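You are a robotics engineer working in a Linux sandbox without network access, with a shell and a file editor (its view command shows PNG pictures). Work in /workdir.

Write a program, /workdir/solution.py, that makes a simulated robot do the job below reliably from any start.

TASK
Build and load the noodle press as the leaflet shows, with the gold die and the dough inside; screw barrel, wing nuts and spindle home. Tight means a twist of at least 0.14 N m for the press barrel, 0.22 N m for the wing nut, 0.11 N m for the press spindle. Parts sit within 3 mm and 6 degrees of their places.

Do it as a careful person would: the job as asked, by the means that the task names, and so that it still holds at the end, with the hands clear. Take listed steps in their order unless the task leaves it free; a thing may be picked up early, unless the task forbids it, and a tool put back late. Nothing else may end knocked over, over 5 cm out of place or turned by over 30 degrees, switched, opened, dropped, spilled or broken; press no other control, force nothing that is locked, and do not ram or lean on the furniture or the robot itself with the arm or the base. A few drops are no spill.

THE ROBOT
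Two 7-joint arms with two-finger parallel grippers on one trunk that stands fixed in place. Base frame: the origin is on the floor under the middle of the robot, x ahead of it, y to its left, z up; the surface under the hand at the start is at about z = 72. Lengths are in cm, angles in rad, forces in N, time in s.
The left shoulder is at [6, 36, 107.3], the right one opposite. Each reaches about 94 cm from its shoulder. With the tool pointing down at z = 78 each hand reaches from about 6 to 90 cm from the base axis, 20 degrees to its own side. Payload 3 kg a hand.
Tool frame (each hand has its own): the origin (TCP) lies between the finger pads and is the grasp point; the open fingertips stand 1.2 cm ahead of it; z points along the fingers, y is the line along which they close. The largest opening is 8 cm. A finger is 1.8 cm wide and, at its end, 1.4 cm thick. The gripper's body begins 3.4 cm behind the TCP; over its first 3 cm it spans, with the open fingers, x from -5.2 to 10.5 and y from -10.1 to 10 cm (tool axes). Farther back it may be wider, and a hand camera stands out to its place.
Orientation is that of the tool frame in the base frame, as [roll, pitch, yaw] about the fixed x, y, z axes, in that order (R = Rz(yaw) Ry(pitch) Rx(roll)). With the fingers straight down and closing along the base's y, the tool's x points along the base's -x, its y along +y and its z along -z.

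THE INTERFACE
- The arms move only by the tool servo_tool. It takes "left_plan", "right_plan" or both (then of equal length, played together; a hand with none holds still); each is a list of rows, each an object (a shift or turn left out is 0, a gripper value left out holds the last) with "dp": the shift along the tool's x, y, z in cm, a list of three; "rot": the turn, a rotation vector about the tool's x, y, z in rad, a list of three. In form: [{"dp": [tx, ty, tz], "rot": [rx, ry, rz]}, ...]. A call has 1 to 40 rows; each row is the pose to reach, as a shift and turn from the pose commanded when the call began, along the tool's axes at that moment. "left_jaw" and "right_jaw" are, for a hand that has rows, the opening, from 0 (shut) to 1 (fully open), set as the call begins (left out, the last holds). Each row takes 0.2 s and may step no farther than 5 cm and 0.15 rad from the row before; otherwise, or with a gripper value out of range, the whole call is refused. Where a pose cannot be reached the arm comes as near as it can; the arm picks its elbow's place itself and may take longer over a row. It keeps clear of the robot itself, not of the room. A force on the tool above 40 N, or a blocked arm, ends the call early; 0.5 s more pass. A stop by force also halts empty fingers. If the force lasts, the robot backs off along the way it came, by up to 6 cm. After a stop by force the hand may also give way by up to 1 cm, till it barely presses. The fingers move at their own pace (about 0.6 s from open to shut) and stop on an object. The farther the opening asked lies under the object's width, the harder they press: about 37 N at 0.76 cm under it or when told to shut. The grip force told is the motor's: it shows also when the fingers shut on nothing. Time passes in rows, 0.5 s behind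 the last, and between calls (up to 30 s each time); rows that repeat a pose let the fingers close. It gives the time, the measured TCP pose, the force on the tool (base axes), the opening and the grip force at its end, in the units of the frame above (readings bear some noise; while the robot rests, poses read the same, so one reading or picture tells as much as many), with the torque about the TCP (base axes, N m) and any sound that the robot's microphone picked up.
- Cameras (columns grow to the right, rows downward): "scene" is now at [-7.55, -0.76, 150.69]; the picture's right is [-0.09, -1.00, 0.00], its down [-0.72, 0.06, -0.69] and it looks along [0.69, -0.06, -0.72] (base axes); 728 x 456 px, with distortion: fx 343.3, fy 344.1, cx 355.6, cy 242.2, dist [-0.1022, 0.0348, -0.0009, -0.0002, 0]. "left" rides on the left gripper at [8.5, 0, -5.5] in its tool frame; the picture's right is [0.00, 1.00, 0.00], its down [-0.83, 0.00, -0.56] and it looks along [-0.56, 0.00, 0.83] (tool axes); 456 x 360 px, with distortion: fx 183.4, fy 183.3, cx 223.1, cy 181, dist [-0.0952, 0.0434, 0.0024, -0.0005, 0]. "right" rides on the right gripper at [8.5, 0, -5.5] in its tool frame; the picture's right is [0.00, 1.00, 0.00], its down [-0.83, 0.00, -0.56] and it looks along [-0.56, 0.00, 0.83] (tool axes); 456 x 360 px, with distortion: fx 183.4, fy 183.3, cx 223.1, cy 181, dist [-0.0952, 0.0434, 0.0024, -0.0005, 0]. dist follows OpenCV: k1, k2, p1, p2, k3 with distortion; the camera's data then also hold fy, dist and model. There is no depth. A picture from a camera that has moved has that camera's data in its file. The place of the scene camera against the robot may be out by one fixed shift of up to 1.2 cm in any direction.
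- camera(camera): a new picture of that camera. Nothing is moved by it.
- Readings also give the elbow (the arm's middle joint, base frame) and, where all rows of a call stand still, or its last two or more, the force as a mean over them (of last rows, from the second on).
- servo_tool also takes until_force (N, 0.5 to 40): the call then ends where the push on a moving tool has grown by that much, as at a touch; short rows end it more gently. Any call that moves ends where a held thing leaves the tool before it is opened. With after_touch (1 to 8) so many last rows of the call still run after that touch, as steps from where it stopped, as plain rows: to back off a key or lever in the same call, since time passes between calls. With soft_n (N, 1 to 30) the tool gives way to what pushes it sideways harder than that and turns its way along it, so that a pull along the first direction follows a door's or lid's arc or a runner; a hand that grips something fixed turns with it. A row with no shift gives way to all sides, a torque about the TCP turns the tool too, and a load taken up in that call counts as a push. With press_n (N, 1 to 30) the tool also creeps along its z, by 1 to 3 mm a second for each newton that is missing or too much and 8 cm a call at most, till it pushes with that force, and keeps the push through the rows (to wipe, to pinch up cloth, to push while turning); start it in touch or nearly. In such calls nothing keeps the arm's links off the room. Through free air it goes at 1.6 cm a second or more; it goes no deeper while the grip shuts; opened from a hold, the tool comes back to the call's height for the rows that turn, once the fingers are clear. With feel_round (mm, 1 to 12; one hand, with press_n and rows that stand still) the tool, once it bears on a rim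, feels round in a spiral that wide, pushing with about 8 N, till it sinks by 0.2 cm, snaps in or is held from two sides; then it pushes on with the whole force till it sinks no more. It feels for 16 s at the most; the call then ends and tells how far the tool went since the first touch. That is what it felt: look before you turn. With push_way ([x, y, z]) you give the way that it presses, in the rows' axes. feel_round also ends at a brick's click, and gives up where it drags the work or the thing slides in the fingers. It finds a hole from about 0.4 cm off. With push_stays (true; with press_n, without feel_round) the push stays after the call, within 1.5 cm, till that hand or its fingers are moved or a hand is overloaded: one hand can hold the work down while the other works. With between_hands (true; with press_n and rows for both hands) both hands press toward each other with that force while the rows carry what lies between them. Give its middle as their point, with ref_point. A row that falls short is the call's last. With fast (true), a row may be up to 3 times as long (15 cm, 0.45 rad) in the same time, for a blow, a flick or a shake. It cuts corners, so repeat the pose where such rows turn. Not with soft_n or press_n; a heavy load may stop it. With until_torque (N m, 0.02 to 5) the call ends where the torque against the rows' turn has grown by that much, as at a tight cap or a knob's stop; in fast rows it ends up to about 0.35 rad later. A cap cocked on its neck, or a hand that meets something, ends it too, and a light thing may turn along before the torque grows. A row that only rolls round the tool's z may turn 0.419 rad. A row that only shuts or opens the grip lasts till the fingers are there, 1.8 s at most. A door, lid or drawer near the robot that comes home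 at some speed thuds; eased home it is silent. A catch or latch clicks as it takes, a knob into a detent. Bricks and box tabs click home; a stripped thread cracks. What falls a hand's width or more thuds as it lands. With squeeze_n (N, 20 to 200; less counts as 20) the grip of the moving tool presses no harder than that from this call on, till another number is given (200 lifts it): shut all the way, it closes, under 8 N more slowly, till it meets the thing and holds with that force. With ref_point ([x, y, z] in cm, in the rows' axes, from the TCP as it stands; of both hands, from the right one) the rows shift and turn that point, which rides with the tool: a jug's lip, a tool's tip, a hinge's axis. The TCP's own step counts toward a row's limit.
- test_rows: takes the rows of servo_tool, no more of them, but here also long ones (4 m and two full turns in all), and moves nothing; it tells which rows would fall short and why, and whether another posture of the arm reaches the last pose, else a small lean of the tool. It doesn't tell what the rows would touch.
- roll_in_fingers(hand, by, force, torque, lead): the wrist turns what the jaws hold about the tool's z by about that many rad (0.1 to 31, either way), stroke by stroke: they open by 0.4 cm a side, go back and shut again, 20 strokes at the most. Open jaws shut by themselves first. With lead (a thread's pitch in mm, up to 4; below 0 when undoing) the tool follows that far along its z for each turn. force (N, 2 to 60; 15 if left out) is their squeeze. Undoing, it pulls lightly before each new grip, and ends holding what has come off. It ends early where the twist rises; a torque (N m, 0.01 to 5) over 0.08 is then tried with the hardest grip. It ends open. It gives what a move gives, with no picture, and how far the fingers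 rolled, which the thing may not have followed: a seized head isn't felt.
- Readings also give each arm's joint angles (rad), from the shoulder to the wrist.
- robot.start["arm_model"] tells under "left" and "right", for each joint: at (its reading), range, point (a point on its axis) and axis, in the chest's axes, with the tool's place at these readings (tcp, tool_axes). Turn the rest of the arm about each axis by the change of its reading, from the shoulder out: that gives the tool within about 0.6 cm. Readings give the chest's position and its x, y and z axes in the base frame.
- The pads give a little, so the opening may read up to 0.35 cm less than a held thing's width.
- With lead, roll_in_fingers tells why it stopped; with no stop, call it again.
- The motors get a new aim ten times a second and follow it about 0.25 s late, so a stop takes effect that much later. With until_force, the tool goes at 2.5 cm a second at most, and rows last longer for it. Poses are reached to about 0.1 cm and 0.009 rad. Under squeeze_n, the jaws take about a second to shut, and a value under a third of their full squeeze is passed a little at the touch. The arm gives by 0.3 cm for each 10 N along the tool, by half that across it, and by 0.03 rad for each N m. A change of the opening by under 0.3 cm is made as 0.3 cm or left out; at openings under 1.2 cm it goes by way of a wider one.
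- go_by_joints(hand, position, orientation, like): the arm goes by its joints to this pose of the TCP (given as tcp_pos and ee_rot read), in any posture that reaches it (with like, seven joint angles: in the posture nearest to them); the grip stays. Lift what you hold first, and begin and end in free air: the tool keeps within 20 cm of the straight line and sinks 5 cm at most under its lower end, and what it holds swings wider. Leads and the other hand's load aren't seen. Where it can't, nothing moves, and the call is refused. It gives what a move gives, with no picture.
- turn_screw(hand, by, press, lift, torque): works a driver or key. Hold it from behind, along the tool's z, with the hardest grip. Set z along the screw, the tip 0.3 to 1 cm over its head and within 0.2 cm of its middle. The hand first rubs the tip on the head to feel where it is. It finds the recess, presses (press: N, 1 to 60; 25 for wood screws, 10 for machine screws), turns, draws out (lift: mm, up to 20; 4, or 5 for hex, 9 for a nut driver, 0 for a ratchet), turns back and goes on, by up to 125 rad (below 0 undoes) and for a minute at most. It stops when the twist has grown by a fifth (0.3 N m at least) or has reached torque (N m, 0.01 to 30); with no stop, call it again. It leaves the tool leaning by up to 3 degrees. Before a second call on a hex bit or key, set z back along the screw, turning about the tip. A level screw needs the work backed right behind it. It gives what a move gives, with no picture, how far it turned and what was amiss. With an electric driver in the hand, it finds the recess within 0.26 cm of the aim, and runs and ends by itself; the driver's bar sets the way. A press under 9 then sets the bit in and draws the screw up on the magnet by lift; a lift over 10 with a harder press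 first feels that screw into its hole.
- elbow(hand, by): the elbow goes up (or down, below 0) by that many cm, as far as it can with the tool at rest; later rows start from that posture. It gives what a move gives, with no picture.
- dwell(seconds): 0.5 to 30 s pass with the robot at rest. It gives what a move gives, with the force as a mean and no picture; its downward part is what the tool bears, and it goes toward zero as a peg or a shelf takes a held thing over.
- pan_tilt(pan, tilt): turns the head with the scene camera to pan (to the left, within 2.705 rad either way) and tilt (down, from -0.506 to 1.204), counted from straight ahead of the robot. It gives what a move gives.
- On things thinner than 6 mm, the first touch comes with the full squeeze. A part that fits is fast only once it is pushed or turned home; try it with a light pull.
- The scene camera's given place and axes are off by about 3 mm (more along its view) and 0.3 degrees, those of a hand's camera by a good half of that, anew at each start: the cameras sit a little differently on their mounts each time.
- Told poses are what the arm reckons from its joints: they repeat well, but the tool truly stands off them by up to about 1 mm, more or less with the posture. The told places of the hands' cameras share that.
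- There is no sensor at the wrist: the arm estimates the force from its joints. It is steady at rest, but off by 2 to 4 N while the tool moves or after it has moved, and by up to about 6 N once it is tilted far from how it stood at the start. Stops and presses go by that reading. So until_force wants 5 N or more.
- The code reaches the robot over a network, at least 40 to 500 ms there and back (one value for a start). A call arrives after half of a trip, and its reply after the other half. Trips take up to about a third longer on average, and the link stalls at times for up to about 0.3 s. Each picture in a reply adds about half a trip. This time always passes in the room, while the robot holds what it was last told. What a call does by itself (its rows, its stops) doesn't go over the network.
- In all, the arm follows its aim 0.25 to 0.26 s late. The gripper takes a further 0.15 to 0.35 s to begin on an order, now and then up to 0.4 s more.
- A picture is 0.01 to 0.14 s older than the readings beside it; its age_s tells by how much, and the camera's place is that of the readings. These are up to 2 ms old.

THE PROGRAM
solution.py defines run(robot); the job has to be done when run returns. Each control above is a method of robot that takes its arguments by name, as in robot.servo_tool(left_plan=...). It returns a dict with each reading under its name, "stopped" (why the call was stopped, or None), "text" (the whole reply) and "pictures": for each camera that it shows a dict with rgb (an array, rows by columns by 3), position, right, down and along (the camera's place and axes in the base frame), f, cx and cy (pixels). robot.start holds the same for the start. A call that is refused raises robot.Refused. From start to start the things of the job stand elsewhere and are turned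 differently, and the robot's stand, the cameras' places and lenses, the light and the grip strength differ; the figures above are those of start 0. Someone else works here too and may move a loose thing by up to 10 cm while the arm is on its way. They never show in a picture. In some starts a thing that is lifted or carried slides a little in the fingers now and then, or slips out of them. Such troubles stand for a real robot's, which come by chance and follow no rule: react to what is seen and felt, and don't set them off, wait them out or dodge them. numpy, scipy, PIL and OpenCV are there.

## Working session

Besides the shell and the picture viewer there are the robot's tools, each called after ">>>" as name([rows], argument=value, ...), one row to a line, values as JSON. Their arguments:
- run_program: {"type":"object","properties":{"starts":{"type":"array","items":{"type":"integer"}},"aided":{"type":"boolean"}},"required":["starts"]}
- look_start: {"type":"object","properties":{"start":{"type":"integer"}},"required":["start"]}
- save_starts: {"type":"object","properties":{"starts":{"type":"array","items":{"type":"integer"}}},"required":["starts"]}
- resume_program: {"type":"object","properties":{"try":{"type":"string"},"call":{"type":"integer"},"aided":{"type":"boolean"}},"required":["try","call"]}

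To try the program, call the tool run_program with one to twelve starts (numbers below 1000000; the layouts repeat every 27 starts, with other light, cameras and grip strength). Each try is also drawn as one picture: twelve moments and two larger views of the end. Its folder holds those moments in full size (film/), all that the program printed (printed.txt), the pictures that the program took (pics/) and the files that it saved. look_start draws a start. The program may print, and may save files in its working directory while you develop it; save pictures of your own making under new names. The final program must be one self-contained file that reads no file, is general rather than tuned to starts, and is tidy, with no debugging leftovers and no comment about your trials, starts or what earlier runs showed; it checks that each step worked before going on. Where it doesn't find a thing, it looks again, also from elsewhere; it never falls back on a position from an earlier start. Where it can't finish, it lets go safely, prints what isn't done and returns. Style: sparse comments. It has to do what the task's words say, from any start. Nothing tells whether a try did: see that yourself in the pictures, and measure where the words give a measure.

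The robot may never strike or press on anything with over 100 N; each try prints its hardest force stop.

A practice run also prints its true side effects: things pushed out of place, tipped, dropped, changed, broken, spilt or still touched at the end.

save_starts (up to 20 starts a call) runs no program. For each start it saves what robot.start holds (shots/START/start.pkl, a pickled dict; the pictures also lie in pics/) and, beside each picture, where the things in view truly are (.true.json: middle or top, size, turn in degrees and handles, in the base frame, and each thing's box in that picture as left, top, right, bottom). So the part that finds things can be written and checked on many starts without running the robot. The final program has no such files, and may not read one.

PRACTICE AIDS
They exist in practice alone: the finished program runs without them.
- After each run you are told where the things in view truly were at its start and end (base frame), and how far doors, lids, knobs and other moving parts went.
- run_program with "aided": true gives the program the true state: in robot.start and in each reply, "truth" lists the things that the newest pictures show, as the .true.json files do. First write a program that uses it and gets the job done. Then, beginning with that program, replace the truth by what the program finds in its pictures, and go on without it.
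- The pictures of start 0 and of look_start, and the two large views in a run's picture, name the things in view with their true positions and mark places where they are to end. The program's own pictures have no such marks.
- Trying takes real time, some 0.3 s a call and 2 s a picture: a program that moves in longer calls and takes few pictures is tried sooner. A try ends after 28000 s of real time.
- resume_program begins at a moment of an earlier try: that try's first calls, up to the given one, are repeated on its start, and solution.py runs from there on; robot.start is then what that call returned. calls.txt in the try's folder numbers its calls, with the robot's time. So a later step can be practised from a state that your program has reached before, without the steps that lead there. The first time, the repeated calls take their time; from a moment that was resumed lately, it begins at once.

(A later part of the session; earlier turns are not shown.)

```bash
cd /workdir && ls && wc -l src/*.py && cat tmp/mkdev.sh && cat tmp/dryall.sh && cat tmp/dry.py
```

```text
pics
runs
shots
solution.py
src
start0
tmp
   91 src/10_geometry.py
  146 src/20_shapes.py
   53 src/30_body.py
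  331 src/40_planning.py
  175 src/50_view.py
  175 src/55_find.py
  191 src/60_hand.py
  208 src/70_cell.py
  277 src/75_handling.py
  236 src/80_steps.py
 1883 total
cd /workdir; cat src/[0-8]*.py tmp/dev.py $1 > solution.py; python3 -m pyflakes solution.py 2>/dev/null; python3 -c "import ast;ast.parse(open('solution.py').read())"
cd /workdir; export OMP_NUM_THREADS=1 OPENBLAS_NUM_THREADS=1
python3 tmp/dry.py 0 2 4 6 8 10 12 14 16 18 20 22 24 26 > tmp/p1.txt 2>&1 &
python3 tmp/dry.py 1 3 5 7 9 11 13 15 17 19 21 25 > tmp/p2.txt 2>&1; wait
# kinematic dry run of the whole logic on true layouts
import sys,time,traceback
exec(open('/workdir/tmp/data.py').read())
np.set_printoptions(precision=1,suppress=True,linewidth=200)
OUT=[]
def fmt(T): return '(%.0f,%.0f)'%(T[0,3],T[1,3])
def note(tag,kind,value,thing=None,*more):
    if tag=='move': OUT.append('%s%s:%s%.0f%s'%(kind,fmt(thing.T),more[0][0],value,'' if more[2] is False else '>(%.0f,%.0f)'%tuple(more[2][:2])))
    if tag=='shift': OUT.append('SHIFT%s'%more[-1][:2])
    if tag=='sweep': OUT.append('[%.1f]'%(value-more[0]))
class Refused(Exception): pass
class Fake:
    Refused=Refused
    def __init__(s):
        s.T={'left':tool([57.5,18.6,104.2],0.),'right':tool([55,-26,104.3],0.)}; s.o={'left':8,'right':8}; s.t=0; s.roll={h:posture(h,s.T[h])[1] for h in s.T}; s.start=s.reply(); s.tw=0
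    def reply(s):
        r=dict(stopped=None,time=s.t)
        for h,T in s.T.items():
            r.update({h+'_tcp_pos':T[:3,3].copy(),h+'_ee_rot':Rotation.from_matrix(T[:3,:3]).as_euler('xyz'),h+'_opening':s.o[h],h+'_grasp_force':20,h+'_contact_force':[0,0,0],h+'_ft_torque':[0,0,1.0],h+'_joint angles':[0]*6+[float(posture(h,T)[1])]})
        return r
    def servo_tool(s,**k):
        for h in s.T:
            if h+'_plan' in k:
                rows=k[h+'_plan']; assert 1<=len(rows)<=40,len(rows)
                P=pose([r['dp'] for r in rows],turn(np.array([r['rot'] for r in rows]))); Q=np.concatenate([np.eye(4)[None],P]); d=inv(Q[:-1])@Q[1:]
                w=rotvec(d); only=(norm(d[:,:3,3])<1e-6)&(norm(w[:,:2])<1e-6)
                if (norm(d[:,:3,3])>5).any() or (norm(w)>np.where(only,0.419,0.15)).any(): OUT.append('REFUSED %.2f %.2f'%(norm(d[:,:3,3]).max(),norm(w).max()))
                sp=posture(h,s.T[h]@P)[0].min()
                if sp<-0.6: OUT.append('reach%.1f'%sp)
                s.T[h]=s.T[h]@P[-1]; s.t+=0.8+0.2*len(rows)
                if h+'_jaw' in k: s.o[h]=8*k[h+'_jaw'] or WIDTH[0]
        return s.reply()
WIDTH=[1]
_grip=grip
def grip(cell,part,grasp): WIDTH[0]=grasp.hold.width; return _grip(cell,part,grasp)
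Hand.look=lambda s:None
Cell.locate=lambda s,part,views,within:(part,1)
Cell.follow_stand=lambda *a:1
Cell.follow_load=lambda *a:1
sits_right=lambda *a:True
fit=lambda t,*a,**k:Fit(t,1,100)
def survey(s):
    if s.stand: raise SystemError('survey')
    s.overview_=[h.go(aimed(np.array([*LOOKOUTS[h.name][-1][:2],105]),0,.33),8) for h in sorted(s.hands.values(),key=lambda h:h.name)]
    s.fixed=[t for t in W if t.kind in FIXED[:4]]; s.stand=[t for t in W if t.kind=='stand'][0]; s.home=s.stand.p.copy(); s.loose=[t for t in W if t.kind not in FIXED]; C[0]=s
Cell.survey=survey
_print=print
def print(*a): OUT.append('!!'+' '.join(map(str,a)))
C=[None]
def layout(s):
    L=[]
    for f in glob.glob(f'/workdir/shots/{s}/pics/000_*.true.json'):
        T=json.load(open(f)); L.append(dict(truth=T['things'] if isinstance(T,dict) else T))
    for f in glob.glob(f'/workdir/runs/03[012]_start{s+27}/log.pkl'): L+=pickle.load(open(f,'rb'))[:8]
    L=all_truth(L); exec(open('/workdir/tmp/truthcell.py').read(),globals())
    return from_truth(L)
if __name__=='__main__':
  for s in (map(int,sys.argv[1:]) if sys.argv[1:] else range(27)):
    W=layout(s); OUT.clear(); t0=time.time(); r=Fake()
    try: run(r)
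    except Exception as e: OUT.append('EXC '+traceback.format_exc()[-500:] if not isinstance(e,SystemError) else 'needs survey')
    _print(s,'y0 %.0f'%C[0].home[1],'off',(C[0].stand.p-C[0].home)[:2],'%.0fs cpu %.0fs'%(r.t,time.time()-t0),' '.join(OUT),flush=True)
```

```bash
cd /workdir && cat src/80_steps.py
```

```text
# ---------------------------------------------------------------- the steps of the leaflet

DESCENTS = {
    'cup': Descent(0.4, 0.6, -0.3, 0), 'bridge': Descent(11.7, 0.6, -0.3, 3), 'die': Descent(0.6, 0.35, 0.1, 3),
    'barrel': Descent(1.1, 0.9, 0.2, 0), 'dough': Descent(4.8, 4.2, 3.8, 0), 'piston': Descent(1.6, 0.9, 0.25, 0),
    'yoke': Descent(2.7, 0.5, -0.3, 3), 'nut': Descent(1.5, 1.1, 0.4, 5), 'spindle': Descent(2.0, 1.4, 0.45, 4)}
# turn, travel: how far the part turns and sinks at the least; rise: the TCP above it; opening, jaw: to wind back and to drive it
Thread = namedtuple('Thread', 'tight turn travel rise opening jaw pace options')
THREADS = {
    'barrel': Thread(0.14, 18, 0.2, 2.75, 5.0, 0, 0.3, dict(squeeze_n=FIRM_GRIP, until_torque=0.55)),
    'nut': Thread(0.22, 44, 0.7, 0.42, 4.7, 1.9, 0.4, dict(squeeze_n=FIRM_GRIP, until_torque=0.8)),
    'spindle': Thread(0.11, 28, 0.6, 2.7, 5.2, 0, 0.25, dict(squeeze_n=LIGHT_GRIP, until_torque=0.5, press_n=3))}
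TWIST_MARGIN = 0.25
# the half-open fingers drive a nut's wings like a fork: the wings' lag behind them as a stroke begins and ends
FORK_LAG = (0.25, 0.66)


def sweep(hand, p, opening, world):
    """The widest range of yaws in which the hand can turn about the vertical through p, from its anticlockwise end."""
    side = SIDES[hand.name]
    yaws = np.sort(np.arctan2(p[1] + 36 * side, p[0] - 6) - side * np.linspace(*ROLL_RANGE, 108))[::-1]
    cost = strain(hand.name, tool(p, yaws), opening, world)
    runs = [list(run) for free, run in itertools.groupby(range(len(yaws)), lambda i: cost[i] < cost.min() + 14) if free]
    if not runs:
        raise Trouble('the hand cannot turn over the press')
    longest = max(runs, key=len)
    return yaws[longest[0]], yaws[longest[-1]]


def choose_seat(cell, hand, stud):
    kind = hand.load.kind
    targets = seats(kind, cell.stand, stud)
    T = targets @ inv(hand.load.T)
    cost = seat_strain(hand.name, hand.load.T, hand.grasp.hold.width, targets, cell.obstacles())
    roll = posture(hand.name, T)[1]
    if kind in ('nut', 'spindle'):
        cost += 3 * SIDES[hand.name] * roll
    else:
        cost += 0.5 * np.abs(roll - hand.roll)
    if not np.isfinite(cost.min()):
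        raise Trouble(f'the {kind} cannot be brought to its place')
    return cost.argmin()


def seat(cell, hand, stud):
    """Carries the held part over its place, measures both there and lowers it. Returns the pose of the seat."""
    kind, choice = hand.load.kind, choose_seat(cell, hand, stud)
    descent = DESCENTS[kind]

    def goal():
        return seats(kind, cell.stand, stud)[choice] @ inv(hand.load.T)

    for attempt in range(4):
        expected = goal()
        hand.go(shifted(expected, (descent.rim + 2) * Z))
        view = hand.look()
        if cell.follow_load(hand, view) < LEAST_SCORE[kind] / 2:
            raise Trouble(f'the {kind} is not in the fingers as it was taken')
        cell.follow_stand([view], [*cell.obstacles(), hand.held])
        if (attempt or norm((goal() - expected)[:3, 3]) < 0.35) and lower(hand, goal() @ hand.load.T, descent):
            return goal() @ hand.load.T
    raise Trouble(f'the {kind} did not go into its place')


def twirl(hand, angle, pace, jaw=None, at=None, **options):
    """Turns the hand clockwise about its own axis, once the fingers have moved and it stands at the point."""
    waits = 2 * (jaw is not None or at is not None)
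    angles = np.r_[np.zeros(waits), np.linspace(0, angle, int(np.ceil(abs(angle) / pace)) + 1)[1:]]
    shift = np.zeros(3) if at is None else carry(inv(hand.T), at[None])[0]
    return hand.send([shift] * len(angles), np.outer(angles, Z), jaw, **options) if len(angles) else None


def wind_back(hand, point, yaw, opening):
    twirl(hand, hand.yaw - yaw, 0.4, opening, point)
    hand.settle(tool(point, yaw), 0.13)


def resists(hand, twist):
    """Grips and turns on in small steps; true once the part stands against this twist."""
    hand.set_jaw(0)
    for _ in range(7):
        twirl(hand, 0.03, 0.1)
        note('more', 'screw', hand.twist, None, hand.opening, hand.reading('grasp_force'), twist)
        if hand.twist > twist:
            return True
    return False


def start_thread(cell, hand, nut):
    """Turns the nut by the tips of its wings with a light push, so that the thread takes."""
    last = sweep(hand, nut.p + 0.3 * Z, THREADS['nut'].opening, cell.obstacles(nut))[1]
    twirl(hand, max(hand.yaw - last - 0.3, 0), 0.4, press_n=4, squeeze_n=LIGHT_GRIP)
    nut.T = pose(nut.p) @ spin(hand.yaw + np.pi / 2)


def screw(cell, hand, part):
    """Turns the part stroke by stroke; true once it is tight."""
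    thread, forked = THREADS[part.kind], part.kind == 'nut'
    first, last = sweep(hand, part.p + thread.rise * Z, thread.opening, cell.obstacles(part))
    note('sweep', part.kind, first, None, last)
    turned, idle = 0.0, [0.0]
    while turned < 1.7 * thread.turn:
        centre = part.p + (thread.rise + thread.travel * max(0, 1 - turned / thread.turn)) * Z
        start = first - (first - heading(part.T) + FORK_LAG[0]) % np.pi * forked
        wind_back(hand, centre, start, thread.opening)
        tight = thread.tight + TWIST_MARGIN + np.median(idle)
        if turned > thread.turn and resists(hand, tight):
            return True
        stopped = twirl(hand, hand.yaw - last - 0.22, thread.pace, thread.jaw, **thread.options)
        note('stroke', part.kind, turned, None, hand.twist, hand.opening, hand.reading('grasp_force'), (stopped or '')[15:60], hand.p - part.p, hand.reading('contact_force'))
        turned += max(start - hand.yaw - np.ptp(FORK_LAG) * forked, 1)
        part.T = pose(part.p) @ spin(hand.yaw + FORK_LAG[1])
        if not stopped:
            idle.append(hand.twist)
        elif 'torque' in stopped and resists(hand, tight):
            return True
    return False


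STEPS = [('cup', 0), ('bridge', 0), ('die', 0), ('barrel', 0), ('dough', 0), ('piston', 0), ('yoke', 0),
         ('nut', POST), ('nut', -POST), ('spindle', 0)]


def is_near(part, place, height):
    off = part.p - place
    return norm(off[:2]) < (0.2 if part.kind == 'cup' else 0.35) and abs(off[2]) < height and part.up[2] > 0.99


def sits_right(cell, part, views):
    cell.follow_stand(views, cell.obstacles())
    if part.kind == 'dough':
        return cell.dough_is_in(views)
    turns = np.outer([-0.35, 0.35], np.eye(6)[5]) * (part.kind in THREADS)
    thing = best_fit(part, turns, views, cell.obstacles(part), [0.3, 0.3, 0.2, 0.03, 0.03, 0.2]).thing
    note('seated', part.kind, rating(thing, views, []), thing, thing.p - part.p)
    return rating(thing, views, []) > (0.68 if part.kind == 'die' else 0.35) and is_near(thing, part.p, 0.3)


def reach_for(cell, part, stud):
    """Brings a hand down around a part that is on its thread."""
    world, thread = cell.obstacles(part), THREADS[part.kind]
    hand = cell.hands[seating_hands(part.kind, seats(part.kind, cell.stand, stud), world)[0]]
    centre = part.p + (thread.rise + thread.travel) * Z
    goal = tool(centre, np.mean(sweep(hand, centre, thread.opening, world)))
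    hand.go(shifted(goal, 5 * Z), thread.opening + 0.6)
    if hand.touch_down(goal, 9, 0.4):
        raise Trouble(f'the fingers did not get down beside the {part.kind}')
    return hand


def install(cell, kind, stud):
    place = seats(kind, cell.stand, stud)[0]
    part = next((t for t in cell.built + cell.loose if t.kind == kind and is_near(t, place[:3, 3], 0.55)), None)
    if part is None:
        hand = bring(cell, kind, stud)
        part, hand.load = Thing(kind, seat(cell, hand, stud)), None
        cell.built.append(part)
        if kind == 'nut':
            start_thread(cell, hand, part)
    else:
        if part in cell.loose:
            cell.loose.remove(part)
            cell.built.append(part)
        part.T = place @ spin((heading(part.T) - heading(place)) * (kind == 'nut'))
        if kind not in THREADS:
            return
        hand = reach_for(cell, part, stud)
    tight = kind not in THREADS or screw(cell, hand, part)
    hand.set_jaw(THREADS[kind].opening if kind in THREADS else min(hand.grasp.hold.width + 1.0, hand.grasp.hold.opening))
    hand.rise(6)
    if not (sits_right(cell, part, [hand.look()]) or sits_right(cell, part, cell.look_at(part.p + Z, 2, [hand.name]))):
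        cell.built.remove(part)
        cell.look_for(hand, Thing(kind, shifted(part.T, (5 if kind == 'dough' else 1.5) * Z)))
        raise Trouble(f'the {kind} is not in its place')
    if not tight:
        raise Trouble(f'the {kind} is not tight')


def set_aside(cell, hand):
    grasp = hand.grasp
    taken = Thing(hand.load.kind, grasp.T @ grasp.in_hand)
    move = plan_move(taken, cell.obstacles(), [grasp], standing(taken))
    put_down(cell, hand, move.place if move else grasp.T)


def recover(cell, thoroughly):
    """Leaves the hands empty and in free air, and finds out where things are now."""
    for hand in cell.hands.values():
        if hand.load and still_holds(cell, hand):
            set_aside(cell, hand)
        elif hand.load:
            part, hand.load = hand.held, None
            hand.set_jaw(hand.grasp.opening)
            hand.rise(np.clip(part.p[2] + 9 - hand.p[2], 3, 9) if part.p[2] < 85 else 2)
            cell.look_for(hand, part)
        elif not hand.parked:
            if hand.reading('grasp_force') > 1:
                hand.set_jaw(hand.opening + 1)
            hand.rise(np.clip(98 - hand.p[2], 0, 5))
    if thoroughly:
        cell.survey()


def persist(cell, name, action):
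    """Tries a step until it works; false if it will not."""
    for attempt in range(7):
        try:
            if attempt:
                recover(cell, attempt in (3, 5))
            action()
            return True
        except (Trouble, cell.robot.Refused) as trouble:
            print(f'{name}: {trouble}')
    return False


def withdraw(cell):
    for hand in cell.hands.values():
        try:
            if hand.load:
                hand.touch_down(shifted(hand.T, (TABLE + 1.5 - hand.p[2]) * Z), 8, 0.5)
                release(hand, hand.grasp.opening)
            if not hand.parked:
                hand.park()
        except (Trouble, cell.robot.Refused) as trouble:
            print(f'the {hand.name} hand could not withdraw: {trouble}')


def run(robot):
    cell = Cell(robot)
    to_do = list(STEPS)
    if persist(cell, 'preparation', lambda: prepare(cell)) or cell.stand:
        while to_do and persist(cell, to_do[0][0], lambda: install(cell, *to_do[0])):
            to_do.pop(0)
    withdraw(cell)
    print('Not done: ' + ', '.join(kind for kind, _ in to_do) if to_do else 'The press is built and loaded.')
```

```bash
cd /workdir && cat src/10_geometry.py src/20_shapes.py src/30_body.py
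```

```text
"""Builds and loads the noodle press. Lengths in cm, angles in rad, poses as 4 x 4 matrices in the base frame."""
import itertools
from collections import namedtuple
from functools import cached_property

import cv2
import numpy as np
from scipy.spatial.transform import Rotation

X, Y, Z = np.eye(3)
DOWN = np.diag([-1.0, 1.0, -1.0])
TABLE = 72.0


class Trouble(Exception):
    """A step did not work this time."""


# ---------------------------------------------------------------- geometry

def turn(vector):
    vector = np.asarray(vector, float)
    return Rotation.from_rotvec(vector.reshape(-1, 3)).as_matrix().reshape(vector.shape[:-1] + (3, 3))


def rotvec(R):
    return Rotation.from_matrix(R[..., :3, :3]).as_rotvec()


def pose(p=(0, 0, 0), R=np.eye(3)):
    p, R = np.asarray(p, float), np.asarray(R, float)
    T = np.zeros(np.broadcast_shapes(p.shape[:-1], R.shape[:-2]) + (4, 4))
    T[..., :3, :3], T[..., :3, 3], T[..., 3, 3] = R, p, 1
    return T


def inv(T):
    return np.linalg.inv(T)


def carry(T, points):
    return points @ np.swapaxes(T[..., :3, :3], -1, -2) + T[..., None, :3, 3]


def shifted(T, by):
    return pose(T[..., :3, 3] + by, T[..., :3, :3])


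def spin(angle):
    return pose(R=turn(np.multiply.outer(angle, Z)))


def dot(a, b):
    return np.sum(a * b, -1)


def norm(v):
    return np.linalg.norm(v, axis=-1)


def unit(v):
    return v / np.maximum(norm(v), 1e-9)[..., None]


def across(v, axis):
    return v - dot(v, axis)[..., None] * axis


def level(angle):
    return np.stack([np.cos(angle), np.sin(angle), np.zeros_like(angle, float)], -1)


def wrap(angle, period=2 * np.pi):
    return (angle + period / 2) % period - period / 2


def swing(a, b):
    """Rotation vector of the shortest turn from direction a to direction b."""
    axis = np.cross(a, b)
    axis = np.where(norm(axis)[..., None] > 1e-6, axis, np.cross(a, [0.6, 0.8, 0]))
    return unit(axis) * np.arccos(np.clip(dot(a, b), -1, 1))[..., None]


def heading(T):
    return np.arctan2(T[..., 1, 0], T[..., 0, 0])


def tool(p, yaw, lean=(0, 0, 0)):
    return pose(p, turn(lean) @ turn(np.multiply.outer(yaw, Z)) @ DOWN)


# ---------------------------------------------------------------- shapes of the kit

class Solid:
    """A convex prism along its frame's z; a round one may taper."""

    def __init__(self, outline, z0, z1, frame=pose(), taper=1.0, is_round=False):
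        outline = np.asarray(outline, float)
        low = np.c_[outline * taper, np.full(len(outline), z0)]
        high = np.c_[outline, np.full(len(outline), z1)]
        sides = unit(np.cross(np.roll(high, -1, 0) - high, high - low))
        edges = []
        for i in range(len(outline)):
            j = (i + 1) % len(outline)
            edges += [(high[i], high[j], sides[i], Z, True), (low[i], low[j], sides[i], -Z, True),
                      (low[j], high[j], sides[i], sides[j], not is_round)]
        self.edges = [(*carry(frame, np.array(e[:2])), frame[:3, :3] @ e[2], frame[:3, :3] @ e[3], e[4]) for e in edges]
        self.normals = np.vstack([sides, Z, -Z]) @ frame[:3, :3].T
        self.offsets = dot(self.normals, carry(frame, np.vstack([high, high[0], low[0]])))
        self.corners = carry(frame, np.vstack([low, high]))
        lo, hi = high.min(0) - [0, 0, z1 - z0], high.max(0)
        self.to_local, self.half, self.is_round = inv(frame @ pose((lo + hi) / 2)), (hi - lo) / 2, is_round

    def inside(self, count):
        middle = self.corners.mean(0)
        rim = (self.corners + np.multiply.outer([0, 0.25, 0.5, 0.75], np.roll(self.corners, 1, 0) - self.corners)).reshape(-1, 3)
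        return middle + 0.7 * (rim[::1 + len(rim) // count] - middle)

    def distance(self, points):
        q = np.abs(carry(self.to_local, points))
        q = np.c_[np.hypot(q[:, 0], q[:, 1]), q[:, 2]] - self.half[1:] if self.is_round else q - self.half
        return norm(np.maximum(q, 0)) + np.minimum(q.max(1), 0)

    def hides(self, points, eye, grown):
        gap = points @ self.normals.T - self.offsets - grown
        rate = (eye - points) @ self.normals.T
        t = -gap / np.where(np.abs(rate) < 1e-9, 1e-9, rate)
        return np.where(rate < -1e-9, t, 0).max(1).clip(0) < np.where(rate < -1e-9, 1, t).min(1)


def ring(r, n=24):
    return r * level(np.arange(n) * 2 * np.pi / n)[:, :2]


def disc(r, z0, z1, x=0.0, r0=None):
    return Solid(ring(r * 1.005), z0, z1, pose([x, 0, 0]), (r0 or r) / r, True)


def slab(sx, sy, z0, z1, x=0.0, y=0.0):
    return Solid(np.array([[1, 1], [-1, 1], [-1, -1], [1, -1]]) * [sx / 2, sy / 2], z0, z1, pose([x, y, 0]))


def mouth(r, z, x=0.0, facing=1):
    """The edge of a hole in a flat face."""
    points = np.c_[ring(r * 1.015, 12) + [x, 0], np.full(12, z)]
    return [(a, b, facing * Z, facing * Z, True) for a, b in zip(points, np.roll(points, -1, 0))]


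class Shape:
    def __init__(self, solids, mouths=(), spacing=0.4, tinted=1):
        self.solids = solids
        rows = []
        for a, b, n1, n2, sharp in sum([s.edges for s in solids] + list(mouths), []):
            count = max(1, round(norm(b - a) / spacing))
            for k in range(count):
                rows.append([*(a + (b - a) * (k + 0.5) / count), *unit(b - a), *n1, *n2, sharp, norm(b - a) / count])
        rows = np.array(rows)
        self.points, self.tangents, self.faces1, self.faces2 = (rows[:, i:i + 3] for i in (0, 3, 6, 9))
        self.sharp, self.lengths = rows[:, 12] > 0, rows[:, 13]
        self.corners = np.vstack([s.corners for s in solids])
        self.radius = norm(self.corners).max()
        self.core = np.vstack([solid.inside(33 // tinted) for solid in solids[:tinted]])
        chosen, gap = [], np.full(len(rows), 9.0)
        while gap.max() > 1.0:
            chosen.append(self.points[gap.argmax()])
            gap = np.minimum(gap, norm(self.points - chosen[-1]))
        self.hull = np.array(chosen)


def wing(side):
    outline = np.array([(0.7, 0.2), (1.1, 0.3), (1.9, 1.1), (1.9, 2.1), (1.2, 2.1), (0.7, 1.2)]) - [0, 1.05]
    return Solid(outline, -0.17, 0.17, spin(np.pi * (side < 0)) @ pose(R=turn(X * np.pi / 2)))


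def holes(r, z0, z1, xs=(0,)):
    return [mouth(r, z, x, facing) for x in xs for z, facing in ((z0, -1), (z1, 1))]


POST = 7.0
SHAPES = {
    'board': Shape([slab(63.9, 29.9, -0.6, 0)], spacing=2),
    'rails': Shape([slab(0.96, 15.9, 0, 1.2, x) for x in (-4.5, 4.5)], spacing=1),
    'block': Shape([slab(5, 5, 0, 2.75)], [mouth(0.69, 2.75)]),
    'leaflet': Shape([slab(44, 19.3, 0, 0.5, y=9.3),
                      Solid([(22, 30), (-22, 30), (-22, 0), (22, 0)], -0.3, 0.4, pose(R=turn(X * 1.1)))], spacing=3),
    'stand': Shape([slab(19.92, 10.92, 0, 1.2)]
                   + [disc(r, z0, z1, x) for x in (-POST, POST)
                      for r, z0, z1 in ((0.93, 1.2, 6.55), (0.64, 6.55, 15.55), (0.36, 15.55, 18.25))],
                   [mouth(2.87, 1.2)], spacing=0.6),
    'cup': Shape([disc(2.86, -1.85, 1.75, r0=2.5)], [mouth(2.58, 1.75)]),
    'bridge': Shape([slab(17.56, 5.78, -0.8, 0.15), disc(2.16, 0.15, 0.75)],
                    [mouth(1.85, 0.75), *holes(0.71, -0.8, 0.15, (-POST, POST))], spacing=0.6),
    'die': Shape([disc(1.76, -0.5, 0.42)]),
    'ribbon die': Shape([disc(1.76, -0.5, 0.42)]),
    'barrel': Shape([disc(2.65, -2.9, -1.65), disc(2.04, -1.65, 2.87)], [mouth(1.77, 2.87), mouth(2.2, -2.9, facing=-1)], tinted=2),
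    'dough': Shape([disc(1.43, -1.55, 1.4)]),
    'piston': Shape([disc(1.6, -1.45, -0.5), disc(0.87, -0.5, 1.38)]),
    'yoke': Shape([slab(17.54, 2.97, -0.6, 0.55)], holes(0.46, -0.6, 0.55, (-POST, POST)) + holes(0.63, -0.6, 0.55), spacing=0.6),
    'nut': Shape([disc(0.8, -1.05, 0.06), wing(1), wing(-1)], holes(0.4, -1.05, 0.06), spacing=0.3, tinted=3),
    'spindle': Shape([Solid(ring(2.24, 6)[:, ::-1] * [-1, 1], 1.58, 3.1), disc(0.52, -3.1, 1.58)]),
    'elbow room': Shape([disc(6, -2, 2)], spacing=3),
    'pads': Shape([slab(1.73, 0.92, -0.47, 1.04, y=y) for y in (-4.46, 4.46)], spacing=0.2),
    'finger': Shape([slab(1.8, 1.45, -0.5, 1.1, y=0.68),
                     Solid([(1.4, 0.1), (0.9, -0.4), (2.1, -3.5), (3.7, -3.5), (3.0, -1.5)], -0.95, 0.95, pose(R=np.array([Y, Z, X]).T))]),
}


class Thing:
    def __init__(self, kind, T):
        self.kind, self.shape, self.T = kind, SHAPES[kind], T

    @property
    def p(self):
        return self.T[:3, 3]

    @property
    def up(self):
        """The vertical in the thing's own axes."""
        return self.T[2, :3]


def clearance(balls, things):
    """The least gap between each set of balls (x, y, z, r) and the things."""
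    flat = balls.reshape(-1, 4)
    gaps = np.full(len(flat), 3.0)
    for thing in things:
        corners = carry(thing.T, thing.shape.corners)
        near = np.flatnonzero(flat[:, 2] - flat[:, 3] < corners[:, 2].max() + 3)
        outside = np.maximum(corners.min(0) - flat[near, :3], flat[near, :3] - corners.max(0)).max(1)
        near = near[outside < flat[near, 3] + 3]
        if len(near):
            local = carry(inv(thing.T), flat[near, :3])
            for solid in thing.shape.solids:
                gaps[near] = np.minimum(gaps[near], solid.distance(local) - flat[near, 3])
    return gaps.reshape(balls.shape[:-1]).min(-1)


# ---------------------------------------------------------------- the arm's reach and bulk

SIDES = {'right': 1, 'left': -1}
UPPER_ARM, FOREARM, WRIST_OFFSET, WRIST_BACK = 32.66, 39.28, 8.8, 20.7
ROLL_RANGE = (-3.45, 1.9)
TIP = 1.25
PALM = np.array([(0, y, z, r) for y in np.linspace(-8.3, 8.3, 9) for z, r in ((-5.3, 2.0), (-8.0, 2.3))]
                + [(x, y, -4.3, 0.9) for x in (-1, 1) for y in (-9.2, 9.2)]
                + [(-3.7, 0, -6, 2), (9.4, 0, -6.2, 1.9), (3.5, 0, -8.8, 1), (5.3, 0, -8, 1), (7.1, 0, -7.2, 1)]
                + [(0, 0, z, 4.6) for z in (-13, -16.5, -20.5, -25)] + [(0, y, -12.7, 2.6) for y in (-6.5, 6.5)])
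FINGER = np.array([(x, y, z, 0.45) for x in (-0.45, 0.45) for y in (0.45, 0.95) for z in (0.8, 0.0)]
                  + [(0, 1.1, -1.2, 0.95), (0, 1.6, -2.5, 1.05)])
TIPS = np.array([(x, y, TIP, 0) for x in (-0.9, 0.9) for y in (0, 1.4)])


def paired(balls, opening):
    """Both fingers' balls at each opening."""
    one = balls + np.multiply.outer(np.asarray(opening) / 2, [0, 1, 0, 0])[..., None, :]
    return np.concatenate([one, one * [1, -1, 1, 1]], -2)


def placed(T, balls):
    centres = carry(T, balls[..., :3])
    return np.concatenate([centres, np.broadcast_to(balls[..., 3:], centres.shape[:-1] + (1,))], -1)


def posture(hand, T):
    """For tool poses: the reach to spare, the last joint's angle and the balls of wrist and forearm."""
    side = SIDES[hand]
    shoulder = np.array([6, -36 * side, 107.3])
    x, z = T[..., :3, 0], T[..., :3, 2]
    joint = T[..., :3, 3] - WRIST_BACK * z
    back = unit(across(shoulder - joint, z))
    for settled in (False, True):
        wrist = joint + WRIST_OFFSET * back
        span, line = norm(wrist - shoulder), unit(wrist - shoulder)
        bend = np.arccos(np.clip((span ** 2 + FOREARM ** 2 - UPPER_ARM ** 2) / (2 * span * FOREARM), -1, 1)) + 0.21
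        forearm = np.cos(bend)[..., None] * line - np.sin(bend)[..., None] * unit(across(Z, line))
        if not settled:
            back = -unit(across(forearm + line, z))
    in_plane = np.hypot(dot(line, back), dot(line, z))
    pitch = np.arctan2(-dot(line, back), dot(line, z)) - np.arccos(np.clip(np.cos(bend) / in_plane, -1, 1))
    roll = wrap(side * np.arctan2(dot(np.cross(back, x), z), dot(back, x)) + 0.785) - 0.785
    spare = np.minimum.reduce([UPPER_ARM + FOREARM - 0.15 - span, 10 * (pitch + 0.45),
                               10 * (roll - ROLL_RANGE[0]), 10 * (ROLL_RANGE[1] - roll)])
    inner = side * np.cross(z, back)
    links = [(wrist - b * back + i * inner - f * forearm, r) for b, i, f, r in (
        (4.4, 0, 0, 5.0), (0, 0, 0, 5.4), (0, 4, 0, 5.6), (0, 8, 0, 5.2), (0, 8.5, 6, 3.6), (0, 8.5, 11, 3.4),
        (0, 6, 17, 4.4), (0, 0, 23, 6.2), (0, 0, 31, 6.2))]
    balls = np.stack([np.concatenate([c, np.full(c.shape[:-1] + (1,), r)], -1) for c, r in links], -2)
    return spare, roll, balls
```

```bash
cd /workdir && cat src/60_hand.py src/70_cell.py
```

```text
# ---------------------------------------------------------------- moving one hand

def bearing(hand, T, roll):
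    """A tool pose as place, lean and yaw, with the yaw counted so that the last joint stays in its range."""
    lean = swing(-Z, T[:3, 2])
    expected = np.arctan2(T[1, 3] + 36 * SIDES[hand], T[0, 3] - 6) - SIDES[hand] * roll
    yaw = expected + wrap(heading(turn(-lean) @ T[:3, :3] @ DOWN) - expected)
    return np.r_[T[:3, 3], lean, yaw]


def leg(a, b, step, angle=0.135):
    d = b - a
    if norm(d[:6]) < 1e-9:
        angle *= 2.9
    count = int(np.ceil(max(norm(d[:3]) / step, (norm(d[3:]) + 0.15 * min(norm(d[3:6]), abs(d[6]))) / angle) - 1e-9))
    rows = a + np.outer(np.arange(1, count + 1) / max(count, 1), d)
    return tool(rows[:, :3], rows[:, 6], rows[:, 3:6]) if count else np.zeros((0, 4, 4))


def routes(a, b):
    """Ways from a to b: up, across and down, the lowest first, and then the same drawn back toward the robot."""
    low = max(min(a[2], b[2]), 82) if norm((a - b)[:2]) > 6 else max(a[2], b[2])
    for drawn_back in (False, True):
        for height in [low] + [h for h in (80, 84, 88, 92, 95, 98, 101, 105) if h > low + 1]:
            start, end = np.r_[a[:2], max(a[2], height), a[3:]], np.r_[b[:2], max(b[2], height), b[3:]]
            between = [np.r_[min(60, a[0], b[0]), (start + end)[1:3] / 2, 0, 0, 0, (a[6] + b[6]) / 2]] * drawn_back
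            in_passing = norm(end[:3] - start[:3]) / 4.6 * 0.11 + 0.15
            extra = (b[6] - a[6]) - np.clip(b[6] - a[6], -in_passing, in_passing)
            if abs(extra) > 0.3 and not drawn_back:
                yield [a, start, start + np.eye(7)[6] * extra, end, b]
                yield [a, start, end - np.eye(7)[6] * extra, end, b]
            yield [a, start, *between, end, b]


class Hand:
    def __init__(self, cell, name):
        self.cell, self.name, self.lens = cell, name, Lens()
        self.load = self.grasp = None
        self.parked = False

    def reading(self, key):
        return self.cell.reply[f'{self.name}_{key}']

    @property
    def T(self):
        return pose(self.reading('tcp_pos'), Rotation.from_euler('xyz', self.reading('ee_rot')).as_matrix())

    @property
    def p(self):
        return self.T[:3, 3]

    @property
    def opening(self):
        return self.reading('opening')

    @property
    def roll(self):
        return self.reading('joint angles')[6]

    @property
    def yaw(self):
        return bearing(self.name, self.T, self.roll)[6]

    @property
    def twist(self):
        """The torque against a clockwise turn."""
        return self.reading('ft_torque')[2]

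    @property
    def held(self):
        return Thing(self.load.kind, self.T @ self.load.T)

    def look(self):
        picture = self.cell.robot.camera(camera=self.name)['pictures'][self.name]
        return View(picture, self.T, self.opening, self.lens)

    def feels_load(self):
        return self.opening > self.grasp.hold.width - 0.75 and (self.load.kind == 'dough' or self.reading('grasp_force') > 1)

    def check_hold(self):
        if self.load and not self.feels_load():
            raise Trouble(f'the {self.load.kind} slipped in the fingers')

    def send(self, shifts, turns, jaw=None, **options):
        """Plays rows given in the tool's axes. Returns why the call stopped, if it did."""
        options[f'{self.name}_plan'] = [{'dp': list(map(float, d)), 'rot': list(map(float, w))} for d, w in zip(shifts, turns)]
        if jaw is not None:
            options[f'{self.name}_jaw'] = float(np.clip(jaw / 8, 0, 1))
        self.parked = False
        self.cell.reply = self.cell.robot.servo_tool(**options)
        return self.cell.reply['stopped']

    def play(self, poses, jaw=None, **options):
        """Goes through poses of the base frame."""
        while len(poses):
            rows = inv(self.T) @ poses[:40]
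            turns = rotvec(rows)
            count = next((i for i in range(1, len(rows)) if norm(turns[i]) > 2.95), len(rows))
            stopped = self.send(rows[:count, :3, 3], turns[:count], jaw, **options)
            if stopped:
                return stopped
            poses, jaw = poses[count:], None
            if len(poses):
                poses = np.concatenate([self.between(poses[0], 4.6)[:-1], poses])
        return None

    def between(self, goal, step, angle=0.135):
        start = self.T
        d, w = goal[:3, 3] - start[:3, 3], rotvec(goal @ inv(start))
        rolls_only = norm(d) < 0.3 and norm(across(w, start[:3, 2])) < 0.02 and norm(w) > 0.3
        count = int(np.ceil(max(norm(d) / step, norm(w) / (0.145 if rolls_only else angle), 1)))
        share = np.arange(1, count + 1)[:, None] / count
        return pose(start[:3, 3] + share * d, turn(share * w) @ start[:3, :3])

    def line(self, goal, step=3.0, jaw=None, **options):
        return self.play(self.between(goal, step), jaw, **options)

    def settle(self, goal, within=0.06):
        """Goes to a near pose and takes out what the joints' friction leaves."""
        for _ in range(3):
            if norm((self.p - goal[:3, 3])[:2]) < within and abs(self.p[2] - goal[2, 3]) < 0.15 \
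                    and norm(rotvec(goal @ inv(self.T))) < within / 10:
                break
            self.line(goal, 1.5)

    def touch_down(self, goal, force=6.0, step=0.3):
        """Sinks toward the pose; true if something was met on the way."""
        drag = np.clip(-self.reading('contact_force')[2], 0, 6)
        return 'force' in (self.line(goal, step, until_force=float(force + drag)) or '')

    def feel_round(self, width):
        """Feels for a hole under the load; true if the load sank or is held from two sides."""
        still = np.zeros((3, 3))
        return 'sank' in (self.send(still, still, press_n=6, feel_round=width, push_way=list(map(float, -self.T[2, :3]))) or '')

    def rise(self, height, jaw=None):
        self.line(shifted(self.T, height * Z), 2.5, jaw)

    def set_jaw(self, opening, **options):
        self.send(np.zeros((2, 3)), np.zeros((2, 3)), opening, **options)

    def gaps(self, poses, world):
        spare, balls = bulk(self.name, poses)
        extra = paired(FINGER, self.opening)
        if self.load:
            hull = carry(self.load.T, self.load.shape.hull)
            extra = np.vstack([extra, np.c_[hull, np.full(len(hull), 0.3)]])
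        gap = room(balls, world)
        return spare, gap, np.minimum(gap, room(placed(poses, extra), world))

    def route(self, goal, world):
        a, b = bearing(self.name, self.T, self.roll), bearing(self.name, goal, posture(self.name, goal)[1])
        ends = self.gaps(np.array([self.T, goal]), world)
        best, best_margin = None, -np.inf
        for way in routes(a, b):
            parts = [leg(p, q, 1.4, 0.09) for p, q in zip(way, way[1:])]
            poses = np.concatenate([goal[None], *parts])
            spare, bulk_gap, gap = self.gaps(poses, world)
            crossing = slice(1 + len(parts[0]), len(poses) - len(parts[-1]))
            short_hop = norm(a[:3] - b[:3]) < 8 and norm((a - b)[:2]) < 2 and norm((a - b)[3:]) < 0.2
            wanted = min(1.3, ends[2].min() - 0.3) if short_hop else 1.3
            margin = min(gap[crossing].min(initial=9) - wanted, bulk_gap.min() - min(0.5, ends[1].min() - 0.3),
                         (spare.min() - min(0, ends[0].min())) / 2 + 0.5)
            if margin > best_margin:
                best, best_margin = way, margin
            if margin >= 0:
                break
        if best_margin < -1.0:
            raise Trouble('no free way for the hand')
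        steps = [2.5] + [4.6] * (len(best) - 3) + [3.0]
        return np.concatenate([*(leg(p, q, s) for p, q, s in zip(best, best[1:], steps)), goal[None]][:-1] or [goal[None]])

    def go(self, goal, jaw=None):
        """Travels to the pose around everything that is known."""
        self.cell.make_way(self)
        for _ in range(3):
            stopped = self.play(self.route(goal, self.cell.obstacles()), jaw)
            self.check_hold()
            if stopped and 'left the tool' not in stopped:
                raise Trouble(f'the arm was stopped: {stopped}')
            if norm(self.p - goal[:3, 3]) < 1 and norm(rotvec(goal @ inv(self.T))) < 0.06:
                return
        raise Trouble('the arm did not get there')

    def park(self):
        side = SIDES[self.name]
        yaw = np.clip(side * self.yaw, -2.0, 2.9) * side
        self.play(self.route(tool([38, -47 * side, 101], yaw), self.cell.obstacles()))
        self.parked = True


# ---------------------------------------------------------------- keeping track of the work place

KIT = ('bridge', 'yoke', 'cup', 'piston', 'die', 'spindle', 'ribbon die', 'barrel', 'dough', 'nut', 'nut')
LEAST_SCORE = {**dict.fromkeys(('board', 'stand', *KIT), 0.5), 'die': 0.45, 'dough': 0.3, 'spindle': 0.3, 'ribbon die': 0.55}
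CAMERA, CAMERA_SLOPE = np.array([8.5, 0, -5.5]), 0.594
LOOKOUTS = {'left': [(59, 20, 0.33), (69, 22, 0.42), (67, 7, 0.42), (59, 2, 0.33)],
            'right': [(59, -19, 0.33), (68, -17, 0.42), (69, -40, 0.42), (59, -42, 0.33)]}


def aimed(eye, yaw, slope):
    """The tool pose that puts the camera at eye, looking along yaw at this slope from the vertical."""
    R = turn(np.multiply.outer(yaw, Z)) @ turn(np.multiply.outer(CAMERA_SLOPE - slope, Y)) @ DOWN
    return pose(eye - R @ CAMERA, R)


def best_fit(thing, steps, views, world, slack, basis=np.eye(3)):
    """The best of the fits that start from where the thing is expected, and from these steps away."""
    starts = [Thing(thing.kind, moved(thing.T, np.kron(np.eye(2), basis) @ step)) for step in np.vstack([np.zeros(6), *steps])]
    fits = [fit(start, views, world, slack, basis=basis) for start in starts]
    return max(fits, key=lambda f: f.share + 0.03 * (f is fits[0]))


def rating(thing, views, known):
    return match(thing, np.zeros((1, 3)), views, clue_maps(thing.kind, views, known))[0]


class Cell:
    def __init__(self, robot):
        self.robot, self.reply = robot, robot.start
        self.hands = {name: Hand(self, name) for name in SIDES}
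        self.fixed, self.built, self.loose, self.mirages = [], [], [], []
        self.stand = self.home = None

    def obstacles(self, *without):
        return [t for t in (*self.fixed, self.stand, *self.built, *self.loose) if t and t not in without]

    def make_way(self, hand):
        for other in self.hands.values():
            if other is not hand and not other.parked:
                other.park()

    def known(self, kind):
        return next(t for t in self.obstacles() if t.kind == kind)

    def missing(self):
        kinds = list(KIT)
        for thing in self.built + self.loose:
            kinds.remove(thing.kind)
        return kinds

    def overview(self):
        views = []
        for hand in sorted(self.hands.values(), key=lambda h: (h.parked, h.name)):
            taken = []
            for x, y, slope in LOOKOUTS[hand.name]:
                hand.go(aimed(np.array([x, y, 105]), 0, slope), 8)
                taken.append(hand.look())
            if not hand.lens.calibrated:
                calibrate(taken)
            views += taken
        return views

    def survey(self):
        """Looks over the whole table and brings the list of things up to date."""
        views = self.overview()
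        if not self.stand:
            self.find_furnishings(views)
        for part in list(self.loose):
            thing, score = self.locate(part, views, 2.5)
            note('again', part.kind, score, thing)
            if score < LEAST_SCORE[part.kind]:
                self.loose.remove(part)
            elif norm(thing.p - part.p) > 0.5:
                part.T = thing.T
        for kind in self.missing():
            thing, score = find(kind, views, self.obstacles() + [t for t in self.mirages if t.kind == kind])
            note('survey', kind, score, thing)
            if score >= LEAST_SCORE[kind]:
                self.loose.append(thing)
        for kind in self.missing():
            self.search_closely(kind, views)

    def find_furnishings(self, views):
        board, score = find('board', views, [])
        if score < LEAST_SCORE['board']:
            raise Trouble('the board was not found')
        fixed = furnishings(board)
        stand, score = find('stand', views, fixed)
        if score < LEAST_SCORE['stand']:
            raise Trouble('the stand was not found')
        self.fixed, self.stand, self.home = fixed + find_leaflet(views, [*fixed, stand]), stand, stand.p.copy()

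    def search_closely(self, kind, views):
        for spot in spots(kind, views, clue_maps(kind, views, self.obstacles()), None, 0):
            if self.search_near(kind, spot, 3):
                return

    def search_near(self, kind, spot, within):
        spot = np.r_[spot[:2], floor_height(spot[None], self.obstacles())[0] + 1.5]
        views = self.look_at(spot, 2)
        thing, score = find(kind, views, self.obstacles(), spot, within) if views else (None, 0)
        note('closely', kind, score, thing)
        if score >= LEAST_SCORE[kind]:
            self.loose.append(thing)
        return score >= LEAST_SCORE[kind]

    def look_for(self, hand, part):
        """Finds a part that has got away: straight under where it was, near by, or anywhere."""
        views, known = [hand.look()], self.obstacles()
        over_barrel = self.built and self.built[-1].kind == 'barrel' and norm((part.p - self.stand.p)[:2]) < 4
        if part.kind == 'dough' and over_barrel and self.dough_is_in(self.look_at(self.built[-1].p + 3 * Z)):
            return self.loose.append(Thing('dough', seats('dough', self.stand)[0]))
        drops = np.arange(0, footing(part, known)[0] + 0.5, 0.25)
        scores = match(part, -np.outer(drops, Z), views, clue_maps(part.kind, views, [])) if len(drops) else np.zeros(0)
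        candidates = [find(part.kind, views, known, part.p, 4)]
        for drop in drops[np.argsort(-scores)[:2]]:
            thing = fit(Thing(part.kind, shifted(part.T, -drop * Z)), views, known, [0.3, 0.3, 0.3, 0.05, 0.05, 0.1]).thing
            if clearance(np.r_[thing.p, 1.0][None], [t for t in known if t.kind != 'board']) < 2 + 3 * (part.kind in BARS):
                candidates.append((thing, rating(thing, views, []) - 0.1))
        thing, score = max(candidates, key=lambda c: c[1])
        note('lost', part.kind, score, thing, [c[1] for c in candidates])
        if score >= LEAST_SCORE[part.kind]:
            self.loose.append(thing)
        elif not self.search_near(part.kind, part.p, 12):
            self.survey()

    def look_at(self, point, count=1, hands=SIDES):
        """Views of a point from near by, each from another side."""
        yaw, slope, far = (a.ravel() for a in np.meshgrid(np.arange(24) * np.pi / 12, (0.2, 0.4, 0.6, 0.8), (15, 19, 24)))
        eyes = point - far[:, None] * (np.sin(slope)[:, None] * level(yaw) - np.cos(slope)[:, None] * Z)
        T, cost, views = aimed(eyes, yaw, slope), 0.6 * far + 5 * np.abs(slope - 0.5), []
        for thing in self.obstacles():
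            local = carry(inv(thing.T), np.vstack([point, eyes]))
            cost += 10 * np.any([solid.hides(local[1:], local[0], 0.8) for solid in thing.shape.solids], 0)
        for _ in range(count):
            costs = {hand: cost + 3 * strain(hand.name, T, 8.0, self.obstacles()) + 4 * hand.parked
                     + np.abs(posture(hand.name, T)[1] - hand.roll) for hand in map(self.hands.get, hands)}
            hand = min(costs, key=lambda h: costs[h].min())
            best = costs[hand].argmin()
            if np.isfinite(costs[hand][best]):
                hand.go(T[best], 8)
                views.append(hand.look())
                cost += 2 * (7 - norm(eyes - eyes[best])).clip(0)
        return views

    def locate(self, part, views, within):
        known = self.obstacles(part)
        if part.p[2] < 78 and not (part.kind == 'spindle' and part.up[2] > 0.9):
            return find(part.kind, views, known, part.p, within + 3 * (part.kind in BARS))
        thing = best_fit(part, np.outer([-0.35, 0.35], np.eye(6)[5]), views, known, [0.3, 0.3, 0.3, 0.03, 0.03, 0.2]).thing
        return thing, rating(thing, views, [])

    def inspect(self, part, grasp):
        """Looks at the part from above the grasp and corrects its pose. False if it is not where it was."""
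        hand, least, views = self.hands[grasp.hand], LEAST_SCORE[part.kind], []
        for rise, opening in ((11, 8), (5, grasp.opening)):
            hand.go(shifted(grasp.T, rise * Z), opening)
            views.append(hand.look())
            thing, score = self.locate(part, views[-1:], 2.5)
            note('look', part.kind, score, thing)
            if score < 0.85 * least:
                thing, score = self.locate(part, views[-1:], 12)
                note('wide', part.kind, score, thing)
            if score >= least and norm(thing.p - part.p) > 1.5:
                part.T = thing.T
                return False
        thing, score = self.locate(part, views, 2.5)
        note('both', part.kind, score, thing)
        if score < 0.85 * least:
            self.loose.remove(part)
            self.mirages.append(part)
            if not self.search_near(part.kind, part.p, 12):
                self.survey()
            return False
        part.T = thing.T
        return True

    def dough_is_in(self, views):
        """The empty bore mirrors the gold die; dough that is stuck in the mouth is bright."""
        barrel, shares = self.known('barrel'), []
        points = barrel.p + np.c_[ring(0.9, 12), np.full(12, 1.25)]
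        for view in views:
            at_mouth = points + (view.eye - points) * 1.65 / (view.eye[2] - points[0, 2])
            uv = view.project(points[norm((at_mouth - barrel.p)[:, :2]) < 1.55])
            if len(uv):
                shares += list(lookup(view.likeness('die') + view.likeness('dough'), uv[None]).ravel())
        note('bore', 'dough', np.mean(shares), None, len(shares))
        return len(shares) > 2 and np.mean(shares) < 0.45

    def follow_stand(self, views, world, slack=0.25):
        """Corrects the pose of the stand, and with it that of the parts on it."""
        result = fit(self.stand, views, [t for t in world if t is not self.stand], [slack, slack, 0.06, 0, 0, slack / 10],
                     (1.2 * slack, 0.6 * slack, 0.15, 0.06, 0.0))
        note('stand', 'stand', result.share, result.thing, result.sight)
        motion = shifted(result.thing.T, (self.stand.p - result.thing.p) * Z) @ inv(self.stand.T)
        for thing in (self.stand, *self.built):
            thing.T = motion @ thing.T
        return result.share

    def follow_load(self, hand, view):
        """Corrects how the part sits in the fingers, and tells how well it is seen there."""
        slides = [sign * step for sign in (-1, 1) for step in np.diag([0.6, 0, 0.6, 0, 0.15, 0])[[0, 2, 4]]]
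        result = best_fit(hand.held, slides, [view], [], [0.25, 0.04, 0.1, 0.005, 0.03, 0.05], hand.T[:3, :3])
        note('held', hand.load.kind, result.share, result.thing, result.sight, (inv(hand.T) @ result.thing.T - hand.load.T)[:3, 3], rating(result.thing, [view], []))
        hand.load.T = inv(hand.T) @ result.thing.T
        return rating(result.thing, [view], [])
```

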